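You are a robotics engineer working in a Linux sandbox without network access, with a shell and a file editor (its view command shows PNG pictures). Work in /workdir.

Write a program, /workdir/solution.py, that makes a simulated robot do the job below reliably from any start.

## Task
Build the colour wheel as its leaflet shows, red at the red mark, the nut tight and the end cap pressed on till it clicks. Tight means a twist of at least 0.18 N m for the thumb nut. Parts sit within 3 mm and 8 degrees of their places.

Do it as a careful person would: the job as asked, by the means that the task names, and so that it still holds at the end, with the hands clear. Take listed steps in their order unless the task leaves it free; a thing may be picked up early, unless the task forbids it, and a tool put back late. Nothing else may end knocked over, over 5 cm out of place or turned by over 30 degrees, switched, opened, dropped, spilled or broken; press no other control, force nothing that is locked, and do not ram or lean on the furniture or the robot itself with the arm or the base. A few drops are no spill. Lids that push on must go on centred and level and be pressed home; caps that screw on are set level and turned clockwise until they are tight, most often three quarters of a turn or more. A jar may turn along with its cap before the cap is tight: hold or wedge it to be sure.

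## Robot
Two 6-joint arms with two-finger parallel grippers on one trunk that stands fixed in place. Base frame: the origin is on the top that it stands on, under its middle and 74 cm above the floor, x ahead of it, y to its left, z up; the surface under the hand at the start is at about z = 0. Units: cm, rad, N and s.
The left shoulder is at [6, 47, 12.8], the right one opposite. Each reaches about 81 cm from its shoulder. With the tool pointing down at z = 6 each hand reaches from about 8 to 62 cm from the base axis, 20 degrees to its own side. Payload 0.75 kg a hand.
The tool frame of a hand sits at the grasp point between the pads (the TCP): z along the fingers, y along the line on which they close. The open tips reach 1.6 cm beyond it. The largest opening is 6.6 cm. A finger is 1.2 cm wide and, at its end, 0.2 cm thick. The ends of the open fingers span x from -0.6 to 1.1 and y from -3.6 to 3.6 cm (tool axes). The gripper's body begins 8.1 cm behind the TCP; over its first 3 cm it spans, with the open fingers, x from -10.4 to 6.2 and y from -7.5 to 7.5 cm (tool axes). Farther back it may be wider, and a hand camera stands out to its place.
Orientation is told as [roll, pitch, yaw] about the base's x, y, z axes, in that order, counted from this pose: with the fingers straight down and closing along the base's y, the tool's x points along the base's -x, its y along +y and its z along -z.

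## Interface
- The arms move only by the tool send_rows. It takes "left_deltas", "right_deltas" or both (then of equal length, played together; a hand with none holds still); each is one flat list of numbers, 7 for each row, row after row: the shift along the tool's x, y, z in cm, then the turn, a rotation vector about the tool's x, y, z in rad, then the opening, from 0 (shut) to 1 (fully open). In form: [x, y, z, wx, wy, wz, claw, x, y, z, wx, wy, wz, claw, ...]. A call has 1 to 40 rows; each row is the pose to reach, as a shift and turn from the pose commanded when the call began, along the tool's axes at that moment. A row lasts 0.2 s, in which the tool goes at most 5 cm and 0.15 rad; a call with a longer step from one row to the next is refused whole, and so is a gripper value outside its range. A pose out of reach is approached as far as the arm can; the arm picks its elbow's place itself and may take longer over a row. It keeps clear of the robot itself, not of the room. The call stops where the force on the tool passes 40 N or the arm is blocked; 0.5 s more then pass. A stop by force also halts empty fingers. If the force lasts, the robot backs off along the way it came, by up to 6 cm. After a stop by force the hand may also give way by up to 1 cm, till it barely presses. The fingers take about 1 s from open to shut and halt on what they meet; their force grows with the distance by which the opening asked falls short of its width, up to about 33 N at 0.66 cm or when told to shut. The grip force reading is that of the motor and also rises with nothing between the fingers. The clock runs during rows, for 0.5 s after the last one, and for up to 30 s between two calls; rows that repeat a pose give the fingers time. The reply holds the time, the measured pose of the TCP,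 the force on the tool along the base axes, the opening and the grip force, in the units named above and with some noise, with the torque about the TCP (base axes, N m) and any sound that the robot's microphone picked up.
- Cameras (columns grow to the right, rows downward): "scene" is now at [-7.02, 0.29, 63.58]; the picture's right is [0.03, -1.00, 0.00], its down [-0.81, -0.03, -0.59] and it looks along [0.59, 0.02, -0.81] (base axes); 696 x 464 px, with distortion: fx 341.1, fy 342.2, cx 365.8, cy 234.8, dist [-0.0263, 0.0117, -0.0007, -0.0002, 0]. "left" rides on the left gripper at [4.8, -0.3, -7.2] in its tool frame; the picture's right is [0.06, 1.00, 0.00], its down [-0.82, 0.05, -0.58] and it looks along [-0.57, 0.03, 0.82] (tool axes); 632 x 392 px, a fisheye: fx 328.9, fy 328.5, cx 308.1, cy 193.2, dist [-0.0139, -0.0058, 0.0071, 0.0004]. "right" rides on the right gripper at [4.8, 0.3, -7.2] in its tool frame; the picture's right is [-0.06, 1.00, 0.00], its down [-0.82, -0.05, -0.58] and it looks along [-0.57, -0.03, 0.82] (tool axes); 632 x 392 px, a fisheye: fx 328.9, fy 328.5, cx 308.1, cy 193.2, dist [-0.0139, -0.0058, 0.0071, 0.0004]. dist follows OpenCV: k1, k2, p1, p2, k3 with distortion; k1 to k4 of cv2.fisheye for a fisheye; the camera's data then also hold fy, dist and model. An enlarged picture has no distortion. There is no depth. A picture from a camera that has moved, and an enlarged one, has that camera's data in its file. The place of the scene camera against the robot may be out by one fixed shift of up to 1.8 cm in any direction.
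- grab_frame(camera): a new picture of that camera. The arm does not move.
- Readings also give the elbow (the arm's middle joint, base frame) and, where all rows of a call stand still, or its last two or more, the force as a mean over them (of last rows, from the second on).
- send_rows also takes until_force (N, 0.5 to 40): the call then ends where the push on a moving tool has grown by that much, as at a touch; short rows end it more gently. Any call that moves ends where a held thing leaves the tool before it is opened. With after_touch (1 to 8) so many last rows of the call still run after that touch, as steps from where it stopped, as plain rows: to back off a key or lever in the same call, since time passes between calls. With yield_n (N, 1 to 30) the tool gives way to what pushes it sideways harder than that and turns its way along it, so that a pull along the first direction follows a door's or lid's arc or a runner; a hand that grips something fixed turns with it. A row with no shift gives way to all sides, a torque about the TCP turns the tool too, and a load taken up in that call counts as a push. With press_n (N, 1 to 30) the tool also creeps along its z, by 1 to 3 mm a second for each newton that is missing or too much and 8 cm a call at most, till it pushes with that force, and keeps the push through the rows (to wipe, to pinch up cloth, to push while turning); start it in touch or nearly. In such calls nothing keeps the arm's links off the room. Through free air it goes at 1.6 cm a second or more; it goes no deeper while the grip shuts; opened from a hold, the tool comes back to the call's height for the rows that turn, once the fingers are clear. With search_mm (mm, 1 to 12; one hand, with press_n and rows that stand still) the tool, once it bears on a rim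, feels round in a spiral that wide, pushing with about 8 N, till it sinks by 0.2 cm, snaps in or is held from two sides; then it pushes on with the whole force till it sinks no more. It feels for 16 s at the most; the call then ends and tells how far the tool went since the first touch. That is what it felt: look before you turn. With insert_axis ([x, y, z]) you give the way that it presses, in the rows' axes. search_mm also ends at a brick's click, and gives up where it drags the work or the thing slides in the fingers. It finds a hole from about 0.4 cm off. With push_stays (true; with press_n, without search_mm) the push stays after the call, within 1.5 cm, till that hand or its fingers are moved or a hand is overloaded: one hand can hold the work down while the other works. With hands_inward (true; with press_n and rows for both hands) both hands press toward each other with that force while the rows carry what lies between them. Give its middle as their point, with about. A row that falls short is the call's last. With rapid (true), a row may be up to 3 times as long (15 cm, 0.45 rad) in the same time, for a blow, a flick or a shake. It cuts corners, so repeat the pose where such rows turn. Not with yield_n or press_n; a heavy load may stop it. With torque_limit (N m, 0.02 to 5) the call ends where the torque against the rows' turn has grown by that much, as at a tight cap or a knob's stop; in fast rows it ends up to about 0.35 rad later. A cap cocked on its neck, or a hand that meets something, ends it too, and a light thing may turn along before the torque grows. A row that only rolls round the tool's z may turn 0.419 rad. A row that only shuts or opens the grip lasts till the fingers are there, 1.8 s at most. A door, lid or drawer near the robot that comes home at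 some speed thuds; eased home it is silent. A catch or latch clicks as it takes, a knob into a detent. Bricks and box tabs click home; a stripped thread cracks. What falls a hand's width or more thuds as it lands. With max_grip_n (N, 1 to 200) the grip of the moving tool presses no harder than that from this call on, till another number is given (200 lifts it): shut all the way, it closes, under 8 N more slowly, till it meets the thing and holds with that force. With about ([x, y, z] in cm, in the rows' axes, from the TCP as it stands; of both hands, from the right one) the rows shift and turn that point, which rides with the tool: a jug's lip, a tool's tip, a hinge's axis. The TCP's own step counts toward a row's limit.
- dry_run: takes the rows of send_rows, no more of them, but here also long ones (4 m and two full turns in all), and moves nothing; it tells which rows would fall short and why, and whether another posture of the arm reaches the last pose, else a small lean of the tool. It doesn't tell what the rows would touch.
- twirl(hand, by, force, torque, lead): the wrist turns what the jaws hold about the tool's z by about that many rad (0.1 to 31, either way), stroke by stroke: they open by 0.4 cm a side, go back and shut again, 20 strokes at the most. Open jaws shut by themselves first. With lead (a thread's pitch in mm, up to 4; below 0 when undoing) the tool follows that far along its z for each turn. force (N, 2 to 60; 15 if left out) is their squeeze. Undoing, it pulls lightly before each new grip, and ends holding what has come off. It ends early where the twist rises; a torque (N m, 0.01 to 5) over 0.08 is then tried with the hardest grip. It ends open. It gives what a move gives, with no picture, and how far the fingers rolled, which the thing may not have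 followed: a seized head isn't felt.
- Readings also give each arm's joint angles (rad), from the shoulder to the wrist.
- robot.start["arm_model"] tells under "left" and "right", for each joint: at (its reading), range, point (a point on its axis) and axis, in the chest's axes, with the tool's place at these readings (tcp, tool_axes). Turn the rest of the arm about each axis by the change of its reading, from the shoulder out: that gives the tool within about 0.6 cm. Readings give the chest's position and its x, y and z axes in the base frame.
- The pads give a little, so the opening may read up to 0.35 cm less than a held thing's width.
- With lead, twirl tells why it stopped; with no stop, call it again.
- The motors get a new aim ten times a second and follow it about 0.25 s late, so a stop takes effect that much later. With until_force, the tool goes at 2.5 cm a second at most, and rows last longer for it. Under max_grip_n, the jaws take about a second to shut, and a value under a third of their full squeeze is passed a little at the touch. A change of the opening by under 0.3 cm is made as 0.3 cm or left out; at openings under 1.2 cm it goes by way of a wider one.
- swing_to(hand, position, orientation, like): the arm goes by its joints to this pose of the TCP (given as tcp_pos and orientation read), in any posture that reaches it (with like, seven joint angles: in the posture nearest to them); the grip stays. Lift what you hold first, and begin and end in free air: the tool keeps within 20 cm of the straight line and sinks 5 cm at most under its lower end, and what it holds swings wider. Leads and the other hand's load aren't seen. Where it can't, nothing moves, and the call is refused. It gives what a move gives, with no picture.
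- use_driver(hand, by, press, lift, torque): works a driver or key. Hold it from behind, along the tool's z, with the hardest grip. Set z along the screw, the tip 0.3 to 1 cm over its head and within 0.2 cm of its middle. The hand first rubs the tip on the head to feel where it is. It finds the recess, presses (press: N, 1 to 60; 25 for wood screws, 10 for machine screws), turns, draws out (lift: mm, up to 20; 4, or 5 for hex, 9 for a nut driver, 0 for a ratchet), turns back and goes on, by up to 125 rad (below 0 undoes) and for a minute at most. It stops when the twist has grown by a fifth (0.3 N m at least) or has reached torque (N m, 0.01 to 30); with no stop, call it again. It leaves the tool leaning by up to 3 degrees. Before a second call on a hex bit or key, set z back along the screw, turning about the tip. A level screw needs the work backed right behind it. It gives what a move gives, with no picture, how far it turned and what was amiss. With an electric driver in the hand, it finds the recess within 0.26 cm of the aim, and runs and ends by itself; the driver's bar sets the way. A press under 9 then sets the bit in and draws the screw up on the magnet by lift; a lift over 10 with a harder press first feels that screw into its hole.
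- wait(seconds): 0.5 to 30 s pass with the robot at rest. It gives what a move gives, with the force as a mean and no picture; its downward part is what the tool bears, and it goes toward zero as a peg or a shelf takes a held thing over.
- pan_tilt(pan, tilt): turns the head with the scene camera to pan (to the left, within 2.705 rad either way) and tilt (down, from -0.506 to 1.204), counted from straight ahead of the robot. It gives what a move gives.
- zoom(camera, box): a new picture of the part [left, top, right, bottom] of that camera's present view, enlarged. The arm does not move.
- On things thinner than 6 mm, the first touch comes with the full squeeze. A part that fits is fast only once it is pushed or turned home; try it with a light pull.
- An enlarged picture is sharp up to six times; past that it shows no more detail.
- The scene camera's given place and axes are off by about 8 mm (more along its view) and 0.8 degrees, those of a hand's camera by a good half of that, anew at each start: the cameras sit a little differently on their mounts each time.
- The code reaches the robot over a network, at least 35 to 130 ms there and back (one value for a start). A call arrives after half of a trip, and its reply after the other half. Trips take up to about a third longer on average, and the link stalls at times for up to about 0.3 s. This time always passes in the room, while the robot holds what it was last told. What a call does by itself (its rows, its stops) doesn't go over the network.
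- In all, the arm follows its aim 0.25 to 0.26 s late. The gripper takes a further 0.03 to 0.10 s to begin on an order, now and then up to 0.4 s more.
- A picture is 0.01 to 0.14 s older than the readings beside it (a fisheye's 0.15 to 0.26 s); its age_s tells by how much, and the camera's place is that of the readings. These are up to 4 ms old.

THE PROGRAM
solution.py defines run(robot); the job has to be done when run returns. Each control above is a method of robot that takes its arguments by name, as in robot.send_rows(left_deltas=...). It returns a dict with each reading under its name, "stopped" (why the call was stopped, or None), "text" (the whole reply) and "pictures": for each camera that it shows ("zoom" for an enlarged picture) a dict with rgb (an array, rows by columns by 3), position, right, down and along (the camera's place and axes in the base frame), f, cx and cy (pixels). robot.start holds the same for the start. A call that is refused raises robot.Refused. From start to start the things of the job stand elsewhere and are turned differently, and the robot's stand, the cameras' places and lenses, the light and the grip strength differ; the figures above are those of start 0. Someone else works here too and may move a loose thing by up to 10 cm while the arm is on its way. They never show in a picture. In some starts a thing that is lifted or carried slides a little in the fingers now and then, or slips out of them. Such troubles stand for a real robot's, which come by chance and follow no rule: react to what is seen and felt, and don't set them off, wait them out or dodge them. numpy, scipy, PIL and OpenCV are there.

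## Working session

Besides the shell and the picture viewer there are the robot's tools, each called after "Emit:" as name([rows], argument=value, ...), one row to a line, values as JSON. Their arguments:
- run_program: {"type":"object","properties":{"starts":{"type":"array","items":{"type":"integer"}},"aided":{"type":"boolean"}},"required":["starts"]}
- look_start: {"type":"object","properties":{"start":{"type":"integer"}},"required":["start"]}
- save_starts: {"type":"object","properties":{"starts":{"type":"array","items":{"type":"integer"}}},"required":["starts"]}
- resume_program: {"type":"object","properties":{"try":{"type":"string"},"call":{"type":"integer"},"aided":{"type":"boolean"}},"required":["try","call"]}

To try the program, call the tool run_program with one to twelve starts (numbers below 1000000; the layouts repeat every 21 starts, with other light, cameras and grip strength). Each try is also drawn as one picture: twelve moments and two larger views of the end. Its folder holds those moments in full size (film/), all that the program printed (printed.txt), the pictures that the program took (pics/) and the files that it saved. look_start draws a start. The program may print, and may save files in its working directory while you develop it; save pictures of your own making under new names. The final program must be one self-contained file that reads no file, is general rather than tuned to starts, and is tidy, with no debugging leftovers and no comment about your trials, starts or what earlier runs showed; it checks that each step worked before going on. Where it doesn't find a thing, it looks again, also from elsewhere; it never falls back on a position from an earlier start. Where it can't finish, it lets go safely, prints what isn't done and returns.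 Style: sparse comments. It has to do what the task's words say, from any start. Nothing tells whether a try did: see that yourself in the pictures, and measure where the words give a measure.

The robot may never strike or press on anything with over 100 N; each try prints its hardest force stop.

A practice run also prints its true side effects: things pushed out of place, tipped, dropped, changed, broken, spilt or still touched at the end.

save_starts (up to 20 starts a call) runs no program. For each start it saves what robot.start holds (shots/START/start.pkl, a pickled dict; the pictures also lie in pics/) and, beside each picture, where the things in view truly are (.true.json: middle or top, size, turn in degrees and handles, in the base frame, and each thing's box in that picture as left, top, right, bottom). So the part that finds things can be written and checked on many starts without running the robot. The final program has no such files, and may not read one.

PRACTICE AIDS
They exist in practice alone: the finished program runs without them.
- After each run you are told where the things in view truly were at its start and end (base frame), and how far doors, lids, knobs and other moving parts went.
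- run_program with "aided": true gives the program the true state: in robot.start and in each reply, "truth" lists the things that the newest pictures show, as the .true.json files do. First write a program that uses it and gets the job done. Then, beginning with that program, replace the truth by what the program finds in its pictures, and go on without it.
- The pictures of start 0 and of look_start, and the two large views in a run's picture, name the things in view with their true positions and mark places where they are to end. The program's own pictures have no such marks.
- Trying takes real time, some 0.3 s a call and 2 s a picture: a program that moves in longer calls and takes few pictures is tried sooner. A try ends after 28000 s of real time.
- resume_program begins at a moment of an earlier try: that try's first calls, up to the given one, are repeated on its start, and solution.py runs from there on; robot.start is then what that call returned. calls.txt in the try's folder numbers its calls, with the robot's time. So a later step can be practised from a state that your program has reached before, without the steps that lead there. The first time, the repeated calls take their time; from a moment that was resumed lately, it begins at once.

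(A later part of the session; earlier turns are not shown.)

```bash
cd /workdir/dev; sed -n 1,420p src/f_build.py
```

```text
# ---------------------------------------------------------------- the job

RELAY, SHOVE = 7, 5
CRUISE, THREAD, TWIST = 3.3, 6.2, 0.18
OVER_POST = POST_TOP + TIP + 1
NUT_GRIP, NUT_BEAR = 2.0, 6


class Builder:
    def __init__(self, robot):
        self.robot, self.setback = robot, (Trouble, robot.Refused, np.linalg.LinAlgError)
        self.arms = [Arm(robot, side) for side in ("right", "left")]
        self.parts, self.placed = leaflet(), []
        self.wheel, self.wheel_lost = np.eye(4), False
        self.lens = self.base = self.white = self.table = None
        self.active = self.held = self.grip = self.hold = self.aim = self.twist = None

    # -------- looking

    def overview(self):
        view = View(self.robot.grab_frame(camera="scene")["pictures"]["scene"])
        self.lens = view
        if self.base is not None:
            view.pose, view.white = self.base @ view.stated, self.white
        return view

    def close_up(self, centre, half):
        """An enlarged scene picture of a patch of the table."""
        corners = [(centre[0] + sx * half[0], centre[1] + sy * half[1], BOARD) for sx in (-1, 1) for sy in (-1, 1)]
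        uv = np.clip(self.lens.project(apply(inv(self.base @ self.lens.stated), corners)), 0, self.lens.size - 1)
        view = View(self.robot.zoom(camera="scene", box=[int(x) for x in (*uv.min(0), *uv.max(0))])["pictures"]["zoom"])
        view.pose, view.white = self.base @ view.stated, self.white
        return view

    def set_frame(self):
        """Finds the bare wheel and ties the working frame to it. Returns a picture of the table."""
        self.base, self.wheel = None, np.eye(4)
        for pan, tilt in ((0, 1.08), (0.3, 1.0), (-0.3, 1.0)):
            self.robot.pan_tilt(pan=pan, tilt=tilt)
            view = self.overview()
            T, share = find_wheel(view, inv(view.stated) @ pose(33, 0, -TABLE), 15)
            if share > 0.5:
                break
        else:
            raise Trouble("the wheel's base was not found")
        self.base = inv(view.stated @ T)
        near = self.close_up((0, 0), (13, 13))
        T, _, _ = near.fit_wheel(inv(near.pose), [], (1, 1, 1, 0.05, 0.05, 0.05), (8, 4, 3, 2))
        self.base, self.white = inv(near.stated @ T), bare_face(near, T)
        view.pose, view.white = self.base @ view.stated, self.white
        for arm in self.arms:
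            arm.base = self.base
        return view

    def follow_wheel(self):
        """Looks for the wheel from the head. True if it has been moved."""
        view = self.overview()
        T, share = find_wheel(view, inv(view.pose) @ self.wheel, 13, self.fitted())
        note("follow", unpose(view.pose @ T), share)
        if share < 0.4:
            raise Trouble("the wheel's base was not found")
        found = pose(*(view.pose @ T)[:2, 3], rz=yaw_of(view.pose @ T))
        moved, self.wheel_lost = apart(found, self.wheel, 2) > 0.7, False
        if moved:
            self.wheel = found
        return moved

    def find(self, views, part, guess=None):
        """How well a part fits at its likeliest place in some views, and its pose there."""
        built = [(shape, self.wheel @ seat) for shape, seat in self.fitted()]
        self.table.surface = self.table.heights([(WHEEL, self.wheel), *built], 0, self.table.floor)
        views = [(view.without([(POST, self.wheel)]), *rest) for view, *rest in views]
        fit, T = locate(views, part, self.table, guess)
        note("found", part.name, fit, None if T is None else unpose(T))
        return fit, T

    def survey(self, part, views, on_wheel=False):
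        """Looks for a part, but not where other things are known to be or where it was sought in vain."""
        vain = [(part.shape, T) for T in part.missed if sum(apart(T, other, 2) < 3 for other in part.missed) > 1]
        known = self.loose(part) if on_wheel else self.things(part)
        views = [(view.without(known + vain), *rest) for view, *rest in views]
        return self.find(views, part)

    def whole_table(self):
        return [(self.close_up((x, y), (18, 21)), (x, y), (14, 17), BOARD) for x in (-18, 9) for y in (-31, 2, 35)]

    def calibrate(self, arm):
        """Looks at the wheel from several sides to learn how the arm and its camera really sit."""
        x, y, _ = apply(arm.base, arm.shoulder)
        sightings, fingers = [], []
        for side, distance, height, turn, lean, roll in ((0, 11, 15, 0, 0, 0), (-0.7, 9, 12, -1.3, 0.1, 0.2),
                                                         (0.7, 9, 12, 1.3, 0.1, -0.2), (0, 7, 12, 0, 0.25, 0),
                                                         (0, 19, 7, 0, 0.05, 0), (0, 12, 11, 0, -0.25, 0)):
            toward = pose(rz=np.arctan2(y, x))
            goal = toward @ pose(*polar(distance, side, height), rz=turn + PI) @ pose(rx=roll, ry=-lean) @ DOWN
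            while arm.posture(goal)[0] < 1:
                goal[:3, 3] += 0.5 * toward[:3, 0]
            arm.swing(goal)
            view = arm.look()
            if sightings:
                T, share, _ = view.fit_wheel(inv(view.pose), [], (1, 1, 1, 0.05, 0.05, 0.05), (40, 20, 10, 5, 3, 2))
            if not sightings or share < 0.6:
                T, share = find_wheel(view, inv(view.pose), 7)
            if share < 0.5:
                continue
            if not sightings:
                arm.base, arm.white = inv(view.pose @ T) @ arm.base, bare_face(view, T)
            sightings.append((arm.q, inv(arm.mount) @ view.mount @ T))
            errors = arm.calibrate(sightings)
            if len(sightings) > 3:
                rows = finger_edges(arm.width)
                T, share, _ = view.fit(inv(view.mount), lambda T: (rows, 0 * view.levels),
                                       (0.15, 0.15, 0.15, 1e-4, 1e-4, 1e-4), (14, 7, 4, 2), faint=0.1)
                if share > 0.7:
                    fingers.append(inv(T)[:3, 3])
        if len(sightings) < 4:
            raise Trouble(f"the {arm.side} hand's camera did not find the wheel")
        errors = arm.calibrate(sightings, np.median(fingers, 0) if fingers else None)
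        note("calib", arm.side, errors, unpose(inv(arm.base)), np.degrees(arm.offsets), unpose(arm.mount @ inv(arm.stated_mount)), len(fingers))

    def sight_wheel(self, view, *new):
        guess = inv(view.pose) @ self.wheel
        for spread, spans in ((0.2, (10, 5, 3, 2)), (1.0, (45, 22, 11, 5, 3, 2))):
            sigma = (spread, spread, 0.15, 0.004, 0.004, spread / 10)
            T, share, count = view.fit_wheel(guess, self.fitted(*new), sigma, spans)
            note("wheel", unpose(view.pose @ T), share, count)
            if share > 0.5 and count > 40:
                self.wheel = view.pose @ T
                return
        self.wheel_lost = True
        raise Trouble("the wheel's base is not where it was")

    def sight_on_wheel(self, view, part):
        """The pose of a part if a picture shows it at its seat or on the post, else None."""
        shape, wheel, levels = part.shape, inv(view.pose) @ self.wheel, np.zeros_like(view.levels)
        for other in sorted(self.placed, key=lambda other: other.top):
            if other is not part and other.top >= part.top:
                view.cover(other.shape, wheel @ other.seat, 1 + 10 * (other.top - part.top), levels)
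        if shape is not CAP:
            view.cover(disc(POST_RADIUS, POST_TOP, foot=part.top), wheel, 100, levels, margin=2)
        view.levels = np.maximum(view.levels, levels)
        guesses, sigma = [part.seat], (0.15, 0.15, 0.2, 0.03, 0.03, 0.08)
        if shape in (NUT, CAP):
            guesses, sigma = [part.seat, raised(part.seat, 0.6)], (0.3 if shape is NUT else 0.1,) * 2 + (0.3, 0.02, 0.02, 0.02)
        elif shape is POINTER:
            guesses = [part.seat @ pose(rz=turn) for turn in sorted(np.arange(-7, 8) * 0.21, key=abs)]
        best = 0.4, None
        for guess in guesses:
            T, share, _ = view.fit_shape(shape, wheel @ guess, sigma, (24, 12, 6, 3, 2))
            note("on wheel", part.name, unpose(inv(wheel @ part.seat) @ T), share, colour_match(view, part, T))
            best = max(best, (share * colour_match(view, part, T) ** 0.5, view.pose @ T), key=first)
            if best[0] > 0.75:
                break
        return best[1]

    def on_post(self, T):
        x, y, z = (inv(self.wheel) @ T)[:3, 3]
        return np.hypot(x, y) < 0.8 and z < POST_TOP - 0.2

    def arrived(self, part):
        """Whether a part was last seen at its seat or, if it needs more than setting down, on the post."""
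        if part.lies is None or part.shape in (NUT, CAP):
            return part.lies is not None and self.on_post(part.lies)
        seat = self.wheel @ part.seat
        off = unpose(inv(seat) @ nearest_turn(part.shape, part.lies, seat))
        return norm(off[:2]) < 0.3 and abs(off[2]) < 0.55 and norm(off[3:]) < 0.11

    # -------- getting about

    def fitted(self, *new):
        return [(part.shape, part.seat) for part in (*self.placed, *new)]

    def loose(self, without):
        return [(part.shape, part.lies) for part in self.parts if part.lies is not None and part is not without]

    def things(self, without):
        built = [(shape, self.wheel @ seat) for shape, seat in self.fitted()]
        return [(WHEEL, self.wheel), (POST, self.wheel), *built, *self.table.robot, *self.loose(without)]

    def obstacles(self, without, margins=(0.25, 1.0)):
        return [self.table.heights(self.things(without), margin) for margin in margins]

    def park(self, arm):
        goal = arm.base @ pose(28, arm.shoulder[1], 24) @ DOWN
        if self.active is arm:
            self.travel(arm, goal)
        else:
            arm.swing(goal)

    def use(self, arm):
        if self.active not in (None, arm):
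            self.park(self.active)
        self.active = arm

    def go_over(self, place, z):
        """Brings the handier arm upright over a place, with open jaws."""
        grip, heights = grips(NUT)[0], self.obstacles(None)
        place = pose(*place[:2], z - grip.tool[2, 3])[None]
        ways = [(*self.effort(arm, grip, place, 0.5, heights), arm) for arm in self.arms]
        _, turned, arm = min(ways, key=lambda way: way[0][0] - 0.5 * (way[2] is self.active))
        self.use(arm)
        arm.claw, self.aim = 1.0, turned[0] @ grip.tool
        self.travel(arm, self.aim)
        return arm

    def waypoints(self, arm, goal):
        """Joint positions: the present one, the goal's, and others over them and round the wheel."""
        start, middle = arm.tool, arm.tool_at((arm.q + arm.need(goal)) / 2)
        stops = []
        for end, rise, pull in itertools.product((start, goal), (0, 1.5, 3, 5, 8, 11), (0, 4)):
            inward = apply(arm.base, arm.shoulder)[:2] - end[:2, 3]
            stops += [pose(*inward * pull / norm(inward), rise) @ end] * (rise + pull > 0)
        for T, (radius, z), angle in itertools.product((middle, goal), ((8, 8), (14, 7.5)), np.arange(8) * PI / 4):
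            stops.append(frame(T[:3, :3].T, apply(self.wheel, polar(radius, angle, z))))
        return [arm.q, arm.need(goal)] + [q for q in map(arm.joints, stops) if q is not None]

    def travel(self, arm, goal):
        """Takes the hand, with what it holds, to a goal by a short way that leaves room."""
        points = [BODY] + [finger_hull(side, width)[::2].reshape(-1, 3)
                           for side in (-1, 1) for width in (arm.width, arm.width if self.held else FULL_OPEN)]
        if self.held:
            points += [apply(self.hold, share * self.held.shape.solid[::2]) for share in (0.5, 1)]
        points, joints = np.vstack(points), self.waypoints(arm, goal)
        margins = (0, 0.5, 1, 1.5, 2)
        maps = list(zip(margins, self.obstacles(self.held, margins)))
        stops = np.array([arm.tool_at(q) for q in joints])

        def room(poses):
            cloud = apply(poses, points)
            return np.max([np.minimum(margin, self.table.clearance(heights, cloud)) for margin, heights in maps], 0)

        def risk(a, b):
            count = int(1.5 * apart(stops[a], stops[b])) + 2
            poses = np.array([arm.tool_at(q) for q in np.linspace(joints[a], joints[b], count)])
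            away = apart(poses[:, None], stops[:2], 2)
            lack = np.minimum((at_ends + 0.3 * away).min(1), 2) - room(poses)
            low = np.minimum(CRUISE - apply(poses, points)[..., 2].min(1), away.min(1) - 1.5)
            return 40 * max(lack.max() - 0.2, 0) ** 2 + 20 * max(lack.max() - 0.2, 0) + 5 * max(low.max(), 0)

        at_ends, checked = room(stops[:2]), {}
        cost = apart(stops[:, None], stops) + 2
        for _ in range(8):
            while True:
                before, way = dijkstra(cost, indices=0, return_predecessors=True)[1], [1]
                while way[0]:
                    way.insert(0, before[way[0]])
                legs = list(zip(way, way[1:]))
                if all(leg in checked for leg in legs):
                    break
                for leg in set(legs) - set(checked):
                    checked[leg] = risk(*leg)
                    cost[leg] += checked[leg]
            note("way", [int(i) for i in way], [round(checked[leg]) for leg in legs], len(checked))
            if max(checked[leg] for leg in legs) > 110:
                break
            if arm.allows(*stops[way[1:]]):
                return arm.swing(*stops[way[1:]])
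            cost[way[:-1], way[1:]] += 25
        raise Trouble(f"the {arm.side} hand has no free way")

    # -------- planning

    def effort(self, arm, grip, places, rise, heights, fingers=True, rest=np.eye(4)):
        """How awkward it is to hold a shape at each of some places and to lift it, and its best turn there."""
        turned = places[:, None] @ grip.turns
        T = turned @ rest @ grip.tool
        cost = (arm.strain(T) + arm.strain(raised(T, rise))) / 2
        T = T[cost < np.inf]
        room, berth = self.table.clearance(heights[1], apply(T, BODY)), arm.berth(T, grip.opening)
        extra = np.where((room > 0.3) & (berth > -0.8), 2 / (0.2 + abs(room)) + 3 * np.maximum(0, 2 - berth) ** 2, np.inf)
        if fingers:
            tips = np.vstack([finger_hull(side, grip.opening)[:12:2].reshape(-1, 3) for side in (-1, 1)])
            extra += 20 * np.maximum(0, -self.table.clearance(heights[0], apply(T, tips)))
        cost[cost < np.inf] += extra
        return cost.min(1), turned[np.arange(len(places)), cost.argmin(1)]

    def plans(self, part):
        """Ways to go on with a part, the easiest first: to its seat, to a free spot, or with a push."""
        shape, heights = part.shape, self.obstacles(part)
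        over = shape.height + 1 if shape.spin > PI else POST_TOP + 1 - part.seat[2, 3]
        ways = list(itertools.product(self.arms, grips(shape)))
        puts = {way: self.effort(*way, (self.wheel @ part.seat)[None], over, heights, False)
                for way in ways if not way[1].rough}
        puts = {way: (put + way[1].unfit, target) for way, (put, target) in puts.items()}
        takes = {way: self.effort(*way, part.lies[None], 4, heights) for way in puts}
        found = [(way[1].cost + takes[way][0][0] + put[0], *way, takes[way][1][0], inv(self.wheel) @ target[0], self.fit)
                 for way, (put, target) in puts.items()]
        if min(map(first, found)) > 14:
            takes = {way: self.effort(*way, part.lies[None], 4, heights) for way in ways}
            easiest = sorted(ways, key=lambda way: way[1].cost + takes[way][0][0])[:10]
            spots = self.spots(shape, heights[1])
            stops = {way: self.effort(*way, spots, 4, heights) for way in dict.fromkeys([*easiest, *puts])}
            onward = np.min([way[1].cost + stops[way][0] + put for way, (put, _) in puts.items()], 0)
            onward = RELAY + np.minimum(onward, RELAY + np.min(
                [way[1].cost + stops[way][0] + (stops[way][0] + onward).min() for way in puts], 0))
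            for way in stops:
                total = way[1].cost + takes[way][0][0] + stops[way][0] + onward
                found.append((total.min(), *way, takes[way][1][0], stops[way][1][total.argmin()], self.set_down))
            best, take = min(map(first, found)), easiest[0][1].cost + takes[easiest[0]][0][0]
            if (take > 12 or best == np.inf) and not self.on_post(part.lies):
                after = best - take if best < np.inf else 0
                found += [(SHOVE + cost + after, *rest) for cost, *rest in self.shoves(part, ways, heights)]
        return sorted((plan for plan in found if plan[0] < np.inf), key=first)

    def plans_to_right(self, part):
        """Ways to take a part that has tipped over and to put it down upright, the easiest first."""
        shape, heights, found = part.shape, self.obstacles(part), []
        places = np.array([part.lies, part.lies @ shape.reversed])
        takes = {way: self.effort(*way, places, 4, heights) for way in itertools.product(self.arms, rightings(shape))}
        for arm, grip in sorted(takes, key=lambda way: way[1].cost + takes[way][0].min())[:16]:
            take, sources = takes[arm, grip]
            put, spot = self.free_spot(arm, grip, shape, heights, part.lies)
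            found.append((grip.cost + take.min() + put, arm, grip, sources[take.argmin()], spot, self.set_down))
        return sorted((plan for plan in found if plan[0] < np.inf), key=first)

    def free_spot(self, arm, grip, shape, heights, near):
        """How awkward it is to put down a shape, and the best spot for it."""
        costs, spots = self.effort(arm, grip, self.spots(shape, heights[1]), 4, heights, rest=grip.rest)
        costs += 0.1 * norm((spots - near)[:, :2, 3], axis=1)
        return next(((costs[i], spots[i]) for i in costs.argsort()[:20]
                     if arm.joints(spots[i] @ grip.rest @ grip.tool) is not None), (np.inf, near))

    def shoves(self, part, ways, heights):
        """Plans that shove a part to where it is easier to take, allowing for a turn that is not foreseen."""
        shape, lies = part.shape, part.lies
        results = np.array([[lies @ pushes[0].result @ pose(rz=a) for a in (0, -0.25, 0.25)] for pushes in strokes(shape)])
        later = np.min([way[1].cost + self.effort(*way, results.reshape(-1, 4, 4), 4, heights)[0] for way in ways], 0)
        later, results = np.minimum(later, 45).reshape(-1, 3).mean(1), results[:, 0]
        later += 0.7 * (norm((results - self.wheel)[:, :2, 3], axis=1) - norm((lies - self.wheel)[:2, 3]))
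        later += 20 * np.maximum(0, -0.3 - self.table.clearance(heights[0], apply(results, shape.outline)))
        for arm, (pushes, result, onward) in itertools.product(self.arms, zip(strokes(shape), results, later)):
            tools = np.array([push.tool for push in pushes])
            costs = np.max([self.effort(arm, BARE_HAND, at @ tools, 4, heights)[0] for at in (lies, lies @ pushes[0].shift)], 0)
            costs += [push.cost for push in pushes]
            yield costs.min() + onward, arm, pushes[costs.argmin()], lies, result, None

    def spots(self, shape, heights):
        """Poses in which a shape would lie flat and free."""
        spots = np.array([pose(x, y, self.table.at(self.table.floor, np.array([x, y])))
                          for x, y in itertools.product(np.arange(-20, 12, 2.0), np.arange(-26, 32, 2.0))])
        turns = np.array([pose(rz=yaw) for yaw in np.arange(0, max(shape.spin, 0.01), PI / 8)])
        spots = (spots[:, None] @ turns).reshape(-1, 4, 4)
        under = self.table.at(heights, apply(spots, np.vstack([shape.outline[::2], 0.5 * shape.outline[::4]])))
        return spots[(under == spots[:, 2, 3:]).all(1)]

    def choose(self, part):
        """The easiest plan that the arm can begin without meeting the robot itself."""
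        for _ in range(12):
            plans = self.plans_to_right(part) if tipped(part.lies) else self.plans(part)
            if not plans:
                break
            cost, arm, grip, source, target, then = plans[0]
            self.use(arm)
            arm.claw, self.aim = 1.0, source @ grip.tool
            if arm.berth(self.aim, FULL_OPEN) < 2:
                arm.jaws(grip.opening)
            if arm.allows(raised(self.aim, 4), self.aim):
                note("plan", part.name, cost, arm.side, unpose(grip.tool @ DOWN), unpose(source), unpose(target), then and then.__name__, arm.berth(self.aim, grip.opening))
                return grip, source, target, then
            note("refused", unpose(grip.tool @ DOWN), arm.side, arm.berth(self.aim, grip.opening))
            arm.setbacks.append((self.aim, 30))
        part.missed.append(part.lies)
        part.lies = None
        raise Trouble(f"no hand can bring the {part.name} to its place")

    # -------- picking up

    def approach(self, part, grip, source):
        """Looks at a part from ever nearer and lowers the fingers beside it. False if the plan has to be made anew."""
        arm, shape = self.active, part.shape
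        self.travel(arm, raised(source @ grip.tool, 4))
        view = arm.look()
        foot = BOARD if norm((source - self.wheel)[:2, 3]) > RIM + 2 else source[2, 3]
        part.lies = (self.sight_on_wheel(view, part) if self.on_post(source)
                     else best_of([self.find([(view, source[:2, 3], (3, 3), foot)], part, source)], 0.48))
        if part.lies is None:
            part.missed.append(source)
            raise Trouble(f"the {part.name} is not where it was")
        part.lies = nearest_turn(shape, part.lies, source)
        goal = part.lies @ grip.tool
        if self.arrived(part) or apart(source, part.lies) > 3 or any(arm.joints(raised(goal, z)) is None for z in (0, 3)):
            return False
        if arm.berth(goal, arm.width) < 2 and not arm.allows(goal):
            return False
        if not arm.glide(raised(goal, shape.depth + 0.8), 1.0):
            raise Trouble(f"the hand was stopped over the {part.name}")
        view = arm.look()
        sigma = 0.2, 0.2, 0.08, 0.02, 0.02, 0.04
        T, share, _ = view.fit_shape(shape, inv(view.pose) @ part.lies, sigma, (12, 6, 3, 2), part.lies[:3, :3])
        note("close", unpose(view.pose @ T), share, colour_match(view, part, T))
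        if share * colour_match(view, part, T) ** 0.5 < 0.35:
            raise Trouble(f"the {part.name} was lost from sight")
        part.lies = nearest_turn(shape, view.pose @ T, source)
        arm.jaws(grip.opening)
        self.reach_down(part, part.lies @ grip.tool)
        return True

    def reach_down(self, part, goal):
        arm = self.active
        arm.settle(raised(goal, part.shape.depth + 0.6), 0.15, 0.4, tries=2)
        arm.glide(raised(goal, 0.25), 0.4)
        for _ in range(3):
            if (0.06 < -arm.miss(goal)[2] < 0.9 or arm.miss(goal)[2] > 0.25) and arm.push < 10:
                arm.glide(goal)
        note("at grip", unpose(inv(goal) @ arm.tool), arm.push)
        if arm.push > 10:
            arm.ease()
        if abs(arm.miss(goal)[2]) > 0.35:
            raise Trouble(f"the fingers did not get down beside the {part.name}")

    def shove(self, part, push, source):
        arm = self.active
        arm.jaws(0)
        self.travel(arm, raised(source @ push.tool, 3))
        self.reach_down(part, source @ push.tool)
        arm.glide(source @ push.shift @ push.tool, 0.3)
        arm.glide(source @ pose(*0.8 * push.shift[:3, 3]) @ push.tool)
        arm.rise(3)

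    def take(self, part, grip):
```

```bash
cd /workdir/dev; sed -n 420,810p src/f_build.py; cat src/g_run.py
```

```text
    def take(self, part, grip):
        arm = self.active
        hold = inv(arm.tool) @ part.lies
        arm.jaws(0)
        note("width", arm.width, arm.reply[arm.side + "_grip_force"])
        if not holds(arm, grip):
            part.lies = None
            raise Trouble(f"the {part.name} was not gripped")
        hold[1, 3] = inv(grip.tool)[1, 3]
        self.held, self.grip, self.hold, part.lies = part, grip, hold, None
        self.lift()

    def lift(self):
        on_post = self.on_post(self.active.tool @ self.hold)
        self.active.rise(POST_TOP + 1 - self.height if on_post else 2)

    # -------- putting down

    def inspect(self, view):
        """Measures how the part sits in the hand, and masks it in the picture. True if the hold is still good."""
        arm, part, grip = self.active, self.held, self.grip
        if not holds(arm, grip):
            raise Trouble(f"the {part.name} slipped out")
        guess = inv(view.mount) @ self.hold
        sigma = (0.3, 0.3, 0.2, 0.08, 0.08, 0.08) if grip.rough else (0.3, 0.05, 0.15, 0.02, 0.05, 0.03)
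        T, share, count = view.fit_shape(part.shape, guess, sigma, (16, 8, 4, 3, 2))
        if share < 0.7:
            wide = view.fit_shape(part.shape, guess, np.maximum(sigma, (0.7, 0.1, 0.5, 0, 0.25, 0)), (60, 30, 15, 8, 4, 3, 2))
            T, share, count = max((T, share, count), wide, key=lambda fit: fit[1])
        note("hold", unpose(inv(guess) @ T), share, count)
        if share < 0.45:
            return False
        view.cover(part.shape, T, HIDDEN, margin=3)
        self.hold = view.mount @ T @ pose(rz=0 if part.shape.spin else -yaw_of(inv(guess) @ T))
        slid = unpose(grip.tool @ self.hold)
        return abs(slid[0]) < 0.8 and -0.45 < slid[2] < 0.5 and norm(slid[3:]) < 0.15

    def let_go(self, clearance, rise):
        arm = self.active
        arm.jaws(self.grip.width + clearance)
        if tilt_of(self.grip.rest):
            arm.glide(arm.tool @ pose(z=-2.5), 0.3)
        arm.rise(rise)
        if arm.squeeze > 8:
            raise Trouble(f"the {self.held.name} stuck in the fingers")
        self.held.last, self.held = arm.tool, None

    def set_down(self, spot):
        arm, part, rest = self.active, self.held, spot @ self.grip.rest
        self.travel(arm, raised(rest, 2.5) @ self.grip.tool)
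        self.inspect(arm.look())
        goal = rest @ inv(self.hold)
        if arm.joints(raised(goal, 2)) is None or tilt_of(self.grip.rest):
            goal = rest @ self.grip.tool
            goal = raised(goal, spot[2, 3] - apply(goal @ self.hold, part.shape.solid)[:, 2].min())
        arm.glide(raised(goal, 0.5))
        arm.glide(raised(goal, -0.2), 0.2, free=False)
        part.lies = at_height(arm.tool @ self.hold @ inv(self.grip.rest), spot[2, 3])
        note("set down", unpose(inv(rest) @ arm.tool @ self.hold), arm.push)
        self.let_go(1.2, 3)

    def put_aside(self):
        self.set_down(self.free_spot(self.active, self.grip, self.held.shape, self.obstacles(self.held), self.active.tool)[1])

    def over(self, seat, z, out=0.0):
        """The tool's pose that holds the part at a height z over the wheel, and out from its seat."""
        return self.wheel @ at_height(seat, z) @ pose(y=out) @ inv(self.hold)

    @property
    def height(self):
        return (inv(self.wheel) @ self.active.tool @ self.hold)[2, 3]

    def lower(self, z):
        self.active.glide(raised(self.active.tool, z - self.height), 0.15, free=False)

    def take_aim(self, seat, z, out=0.0):
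        """Brings the part over its seat and looks at both."""
        arm = self.active
        for _ in range(3):
            if norm(arm.miss(self.over(seat, z, out))[:2]) > 1:
                self.travel(arm, self.over(seat, z, out))
            else:
                arm.glide(self.over(seat, z, out))
            view = arm.look()
            if not self.inspect(view):
                raise Trouble(f"the {self.held.name} slid in the fingers")
            self.sight_wheel(view)
            if norm(arm.miss(self.over(seat, z, out))) < 1:
                return
        raise Trouble(f"the {self.held.name} did not get over its place")

    def fit_block(self, seat):
        """Lowers a block between its neighbours, a little outward where there is room, and then onto its pegs."""
        arm, shape = self.active, self.held.shape
        between = 1.3 if shape is COLOUR_BLOCK else 1.8
        for _ in range(4):
            self.take_aim(seat, shape.height + 0.9, 0.3)
            arm.glide(self.over(seat, shape.height + 0.4, 0.3), 0.3)
            arm.settle(self.over(seat, shape.height + 0.4, 0.3), 0.15, 0.25, self.hold[:3, 3], 3)
            note("over", self.off(seat))
            arm.glide(self.over(seat, between + 0.1, 0.3), 0.3)
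            note("between", self.off(seat))
            if self.height > between + 0.6:
                continue
            arm.glide(self.over(seat, between), 0.15)
            arm.settle(self.over(seat, between), 0.08, 0.25, self.hold[:3, 3], 4)
            note("aimed", self.off(seat))
            self.lower(0.3)
            note("in", self.off(seat))
            if PEG_TOP - 0.3 < self.height < PEG_TOP:
                arm.bear(5)
            if self.height > PEG_TOP - 0.3:
                arm.search(6, 3)
                note("searched", self.off(seat))
            if 0.05 < self.height <= PEG_TOP - 0.3:
                self.lower(-0.25)
                note("down", self.off(seat))
            if self.height < 0.25:
                return self.let_go(0.4, 3 if shape is COLOUR_BLOCK else POST_TOP - 1)
            arm.rise(shape.height + 0.6 - self.height)
        raise Trouble(f"the {self.held.name} did not go onto its pegs")

    def thread(self, seat):
        """Starts the held part on the post."""
        arm = self.active
        for _ in range(4):
            self.take_aim(seat, POST_TOP + 1)
            arm.glide(self.over(seat, POST_TOP + 0.35), 0.3)
            arm.settle(self.over(seat, POST_TOP + 0.35), 0.08, 0.25, self.hold[:3, 3], 4)
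            note("aimed", self.off(seat))
            self.lower(POST_TOP - 0.8)
            note("in", self.off(seat), arm.reply[arm.side + "_ft_force"])
            if self.height > POST_TOP - 0.35:
                arm.search(4, 4)
            note("searched", self.off(seat), arm.reply[arm.side + "_ft_force"])
            if self.height < POST_TOP - 0.35 and self.threaded(self.inspect):
                return
            arm.rise(POST_TOP + 1 - self.height)
        raise Trouble(f"the {self.held.name} did not go onto the post")

    def threaded(self, mask):
        view = self.active.look()
        mask(view)
        self.sight_wheel(view)
        return self.on_post(self.active.tool @ self.hold)

    def slide_down(self, seat, z):
        arm = self.active
        self.wheel[:2, 3] = (arm.tool @ self.hold)[:2, 3]
        for _ in range(7):
            before = self.height
            if before > z + 0.12:
                arm.glide(self.over(seat, max(before - 2.5, z - 0.25)), 0.3, free=before > z + 2.5)
                note("slid", self.off(seat), arm.reply[arm.side + "_ft_force"])
            if self.height > before - 0.05:
                break
        if not self.threaded(lambda view: view.cover(self.held.shape, inv(view.mount) @ self.hold, HIDDEN, margin=5)):
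            raise Trouble(f"the {self.held.name} went down beside the post")

    def fit(self, seat):
        """Sets the held part on its seat, lets go and looks where it is."""
        arm, part = self.active, self.held
        self.aim = self.wheel @ seat @ self.grip.tool
        if part.shape.spin > PI:
            self.fit_block(seat)
        else:
            self.thread(seat)
            self.slide_down(seat, {NUT: THREAD, CAP: seat[2, 3] + 0.3}.get(part.shape, seat[2, 3]))
            felt = arm.tool @ self.hold
            self.let_go(1.0, OVER_POST - arm.tool[2, 3])
        view = arm.look()
        self.sight_wheel(view, part)
        part.lies = self.sight_on_wheel(view, part)
        if part.lies is None and part.shape is COLLAR:
            part.lies = felt  # it mirrors the dark gripper and hardly shows against the pointer

    def grip_nut(self, nut, roll, off_axis):
        """Takes the nut anew, with the wrist rolled back. It turns true on the tool's axis, but holds best mid-pad."""
        arm = self.active
        arm.jaws(NUT.width + 1.4)
        arm.roll(roll, 0.4)
        nut.lies = self.sight_on_wheel(arm.look(), nut)
        if nut.lies is None:
            raise Trouble("the thumb nut was not seen on the post")
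        self.wheel[:2, 3] = nut.lies[:2, 3]
        goal = pose(*nut.lies[:3, 3], rz=yaw_of(arm.tool @ DOWN)) @ pose(off_axis, 0, NUT_GRIP) @ DOWN
        if norm(arm.miss(goal)) > 1:
            arm.glide(raised(goal, 0.2))
        arm.settle(goal, 0.15, 0.25, (0, 0, 1), 4)
        arm.jaws(0)
        if abs(arm.width - NUT.width + 0.15) > 0.35:
            raise Trouble("the thumb nut was not gripped")

    def try_twist(self, friction):
        """Turns on in small steps till the nut resists enough or creeps out of the grip. Returns the twist that it held."""
        arm, twists = self.active, [0.0]
        arm.bear(NUT_BEAR)
        start = arm.tool
        for _ in range(14):
            arm.roll(arm.rolled + 0.08, 0.03)
            twists.append(arm.twist - friction)
            if np.mean(twists[-2:]) > TWIST + 0.1 or twists[-1] > 0.36 or norm(arm.miss(start)[:2]) > 0.55:
                break
        note("tight", np.round(twists, 2).tolist(), friction, arm.miss(start))
        arm.ease()
        return max(np.convolve(twists, (0.5, 0.5)).max(), max(twists) - 0.07)

    def tighten(self, nut):
        """Screws the nut down stroke by stroke, bearing on it so that the wheel's base does not turn along."""
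        arm, idle = self.go_over(self.wheel[:2, 3], OVER_POST), [0.1]
        for _ in range(14):
            self.grip_nut(nut, -ROLL, 0.05)
            arm.bear(NUT_BEAR)
            note("bear", arm.reply[arm.side + "_ft_force"], unpose(inv(self.wheel) @ arm.tool @ DOWN))
            if arm.roll(ROLL, 0.2, torque_limit=0.06):
                idle.append(arm.twist)
                note("stroke", arm.twist, arm.width, arm.reply[arm.side + "_ft_force"], apply(inv(self.wheel) @ arm.tool, (0, 0, 0)))
                arm.ease()
                continue
            self.grip_nut(nut, min(arm.rolled, 1.5), PAD_X - 0.05)
            twist = self.try_twist(np.median(idle))
            if twist > TWIST + 0.04 and (nut.lies - self.wheel @ nut.seat)[2, 3] < 0.25:
                self.twist = twist
                arm.jaws(NUT.width + 1.4)
                return arm.rise(OVER_POST - arm.tool[2, 3])
        raise Trouble("the thumb nut did not get tight")

    def press(self, cap):
        """Presses the cap home with the shut fingertips."""
        arm = self.go_over(self.wheel[:2, 3], OVER_POST + 0.7)
        view = arm.look()
        self.sight_wheel(view, cap)
        cap.lies = self.sight_on_wheel(view, cap)
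        if cap.lies is None:
            raise Trouble("the end cap was not seen on the post")
        arm.jaws(0)
        top = self.wheel @ cap.seat @ pose(z=CAP_TOP, rz=yaw_of(inv(self.wheel) @ arm.tool @ DOWN)) @ DOWN @ pose(-PAD_X, 0, -TIP)
        arm.settle(raised(top, 0.9), 0.1, 0.25, (PAD_X, 0, TIP), 4)
        arm.glide(raised(arm.tool, arm.miss(top)[2]), 0.2, free=False)
        for force in (12, 19, 26, 33):
            if force == 12 or not self.clicked():
                arm.bear(force)
                note("pressed", unpose(inv(top) @ arm.tool), arm.reply[arm.side + "_ft_force"], arm.width)
        arm.ease()
        arm.rise(1.5)
        arm.jaws(FULL_OPEN)
        cap.lies = self.sight_on_wheel(arm.look(), cap)
        if cap.lies is None or not self.clicked():
            raise Trouble("the end cap did not click")

    def clicked(self):
        return any(arm.snapped for arm in self.arms)

    def off(self, seat):
        return unpose(inv(self.wheel @ at_height(seat, 0)) @ self.active.tool @ self.hold)

    # -------- step by step

    def seek(self, part):
        """Looks for a part on the table and on the wheel, from the head and then with the hands."""
        if self.active:
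            self.park(self.active)
        self.follow_wheel()
        centre = self.wheel[:2, 3]
        fits = [self.survey(part, self.whole_table())]
        if best_of(fits, 0.75) is None:
            fits.append(self.survey(part, [(self.close_up(centre, (16, 16)), centre, (12, 12), PEG_TOP)], True))
        if best_of(fits, 0.75) is None:
            view = self.go_over(centre, OVER_POST + 1).look()
            self.sight_wheel(view)
            fits.append(self.survey(part, [(view, centre, (10, 10), PEG_TOP)], True))
            seated = self.sight_on_wheel(view, part)
            fits.append((0.0 if seated is None else 0.7, seated))
        for x, y in ((-6, -20), (8, -30), (-6, 25), (8, 35)):
            if best_of(fits, 0.35) is None:
                fits.append(self.survey(part, [(self.go_over((x, y), 13).look(), (x, y), (16, 16), BOARD)]))
        part.lies = best_of(fits, 0.35)
        if part.lies is None:
            part.missed = []
            raise Trouble(f"the {part.name} was not found")

    def attempt(self, part):
        sought = part.lies is None
        if sought:
            self.seek(part)
        if not self.arrived(part):
            part.last = part.lies
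            grip, source, target, then = self.choose(part)
            if then is None:
                part.lies = None  # shut fingers hide the part, so the head has to look before and after a push
                if sought:
                    self.shove(part, grip, source)
            elif self.approach(part, grip, source):
                self.take(part, grip)
                then(target)
        if self.arrived(part):
            if part.shape is NUT:
                self.tighten(part)
            elif part.shape is CAP:
                self.press(part)
            part.lies = None
            self.placed.append(part)

    def recover(self):
        """Gets the hand free and empty after a step went wrong."""
        arm = self.active
        if self.held:
            self.held.last = arm.tool
            arm.jaws(0)
        if self.held and holds(arm, self.grip):
            self.lift()
        else:
            self.held = None
            arm.jaws(max(arm.width + 0.5, arm.claw * FULL_OPEN) if arm.claw else arm.width + 1.2)
            arm.rise(OVER_POST - arm.tool[2, 3])
        if self.wheel_lost:
            arm.rise(OVER_POST + 3 - arm.tool[2, 3])
            self.park(arm)
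            self.follow_wheel()
        if self.held:
            self.put_aside()

    def assemble(self, part):
        troubled = False
        for arm in self.arms:
            arm.setbacks, arm.snapped = [], False
        for _ in range(16):
            try:
                if troubled and self.active:
                    self.recover()
                troubled, self.aim = False, None
                self.attempt(part)
            except self.setback as trouble:
                print(f"Trying again: {trouble}")
                note("TROUBLE", trouble)
                troubled = part.upset = True
                if self.aim is not None:
                    self.active.setbacks.append((self.aim, 3))
            if part in self.placed:
                return
        raise Trouble(f"the {part.name} could not be fitted")

    def prepare(self):
        """Calibrates both arms on the wheel, anew if it is moved meanwhile, and finds the parts."""
        for _ in range(3):
            try:
                for arm in self.arms:
                    self.park(arm)
                view = self.set_frame()
                for arm in self.arms:
                    self.calibrate(arm)
                    self.park(arm)
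                if not self.follow_wheel():
                    self.table = Table(view, self.arms[0].base, [arm.shoulder for arm in self.arms])
                    views = self.whole_table()
                    for part in self.parts:
                        part.lies = best_of([self.survey(part, views)], 0.35)
                    return
            except Trouble as trouble:
                print(f"Trying again: {trouble}")
        raise Trouble("the arms could not be calibrated")

    def withdraw(self):
        """Sets down what is still held and takes the hand clear."""
        for step in (self.recover, self.recover, lambda: self.park(self.active)) if self.active else ():
            try:
                step()
            except self.setback as trouble:
                print(f"While withdrawing: {trouble}")


def best_of(fits, enough):
    fit, T = max(fits, key=first)
    return T if fit > enough else None


def holds(arm, grip):
    return abs(arm.width - grip.width + 0.1) < 0.4


def nearest_turn(shape, T, like):
    """The same pose of a symmetric shape, turned as nearly like another as can be."""
    T = T @ shape.reversed if T[:3, 2] @ like[:3, 2] < 0 else T
    turn = yaw_of(inv(T) @ like)
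    return T @ pose(rz=shape.spin * round(turn / shape.spin) if shape.spin else turn)
def run(robot):
    builder = Builder(robot)
    try:
        builder.prepare()
        for part in builder.parts:
            builder.assemble(part)
            print(f"Fitted: {part.name}")
        builder.park(builder.active)
    except builder.setback as trouble:
        print(f"Giving up: {trouble}")
        builder.withdraw()
    missing = [part.name for part in builder.parts if part not in builder.placed]
    print("Not done: " + ", ".join(missing) if missing
          else f"Done: the nut held a twist of {builder.twist:.2f} N m and the end cap clicked.")
```

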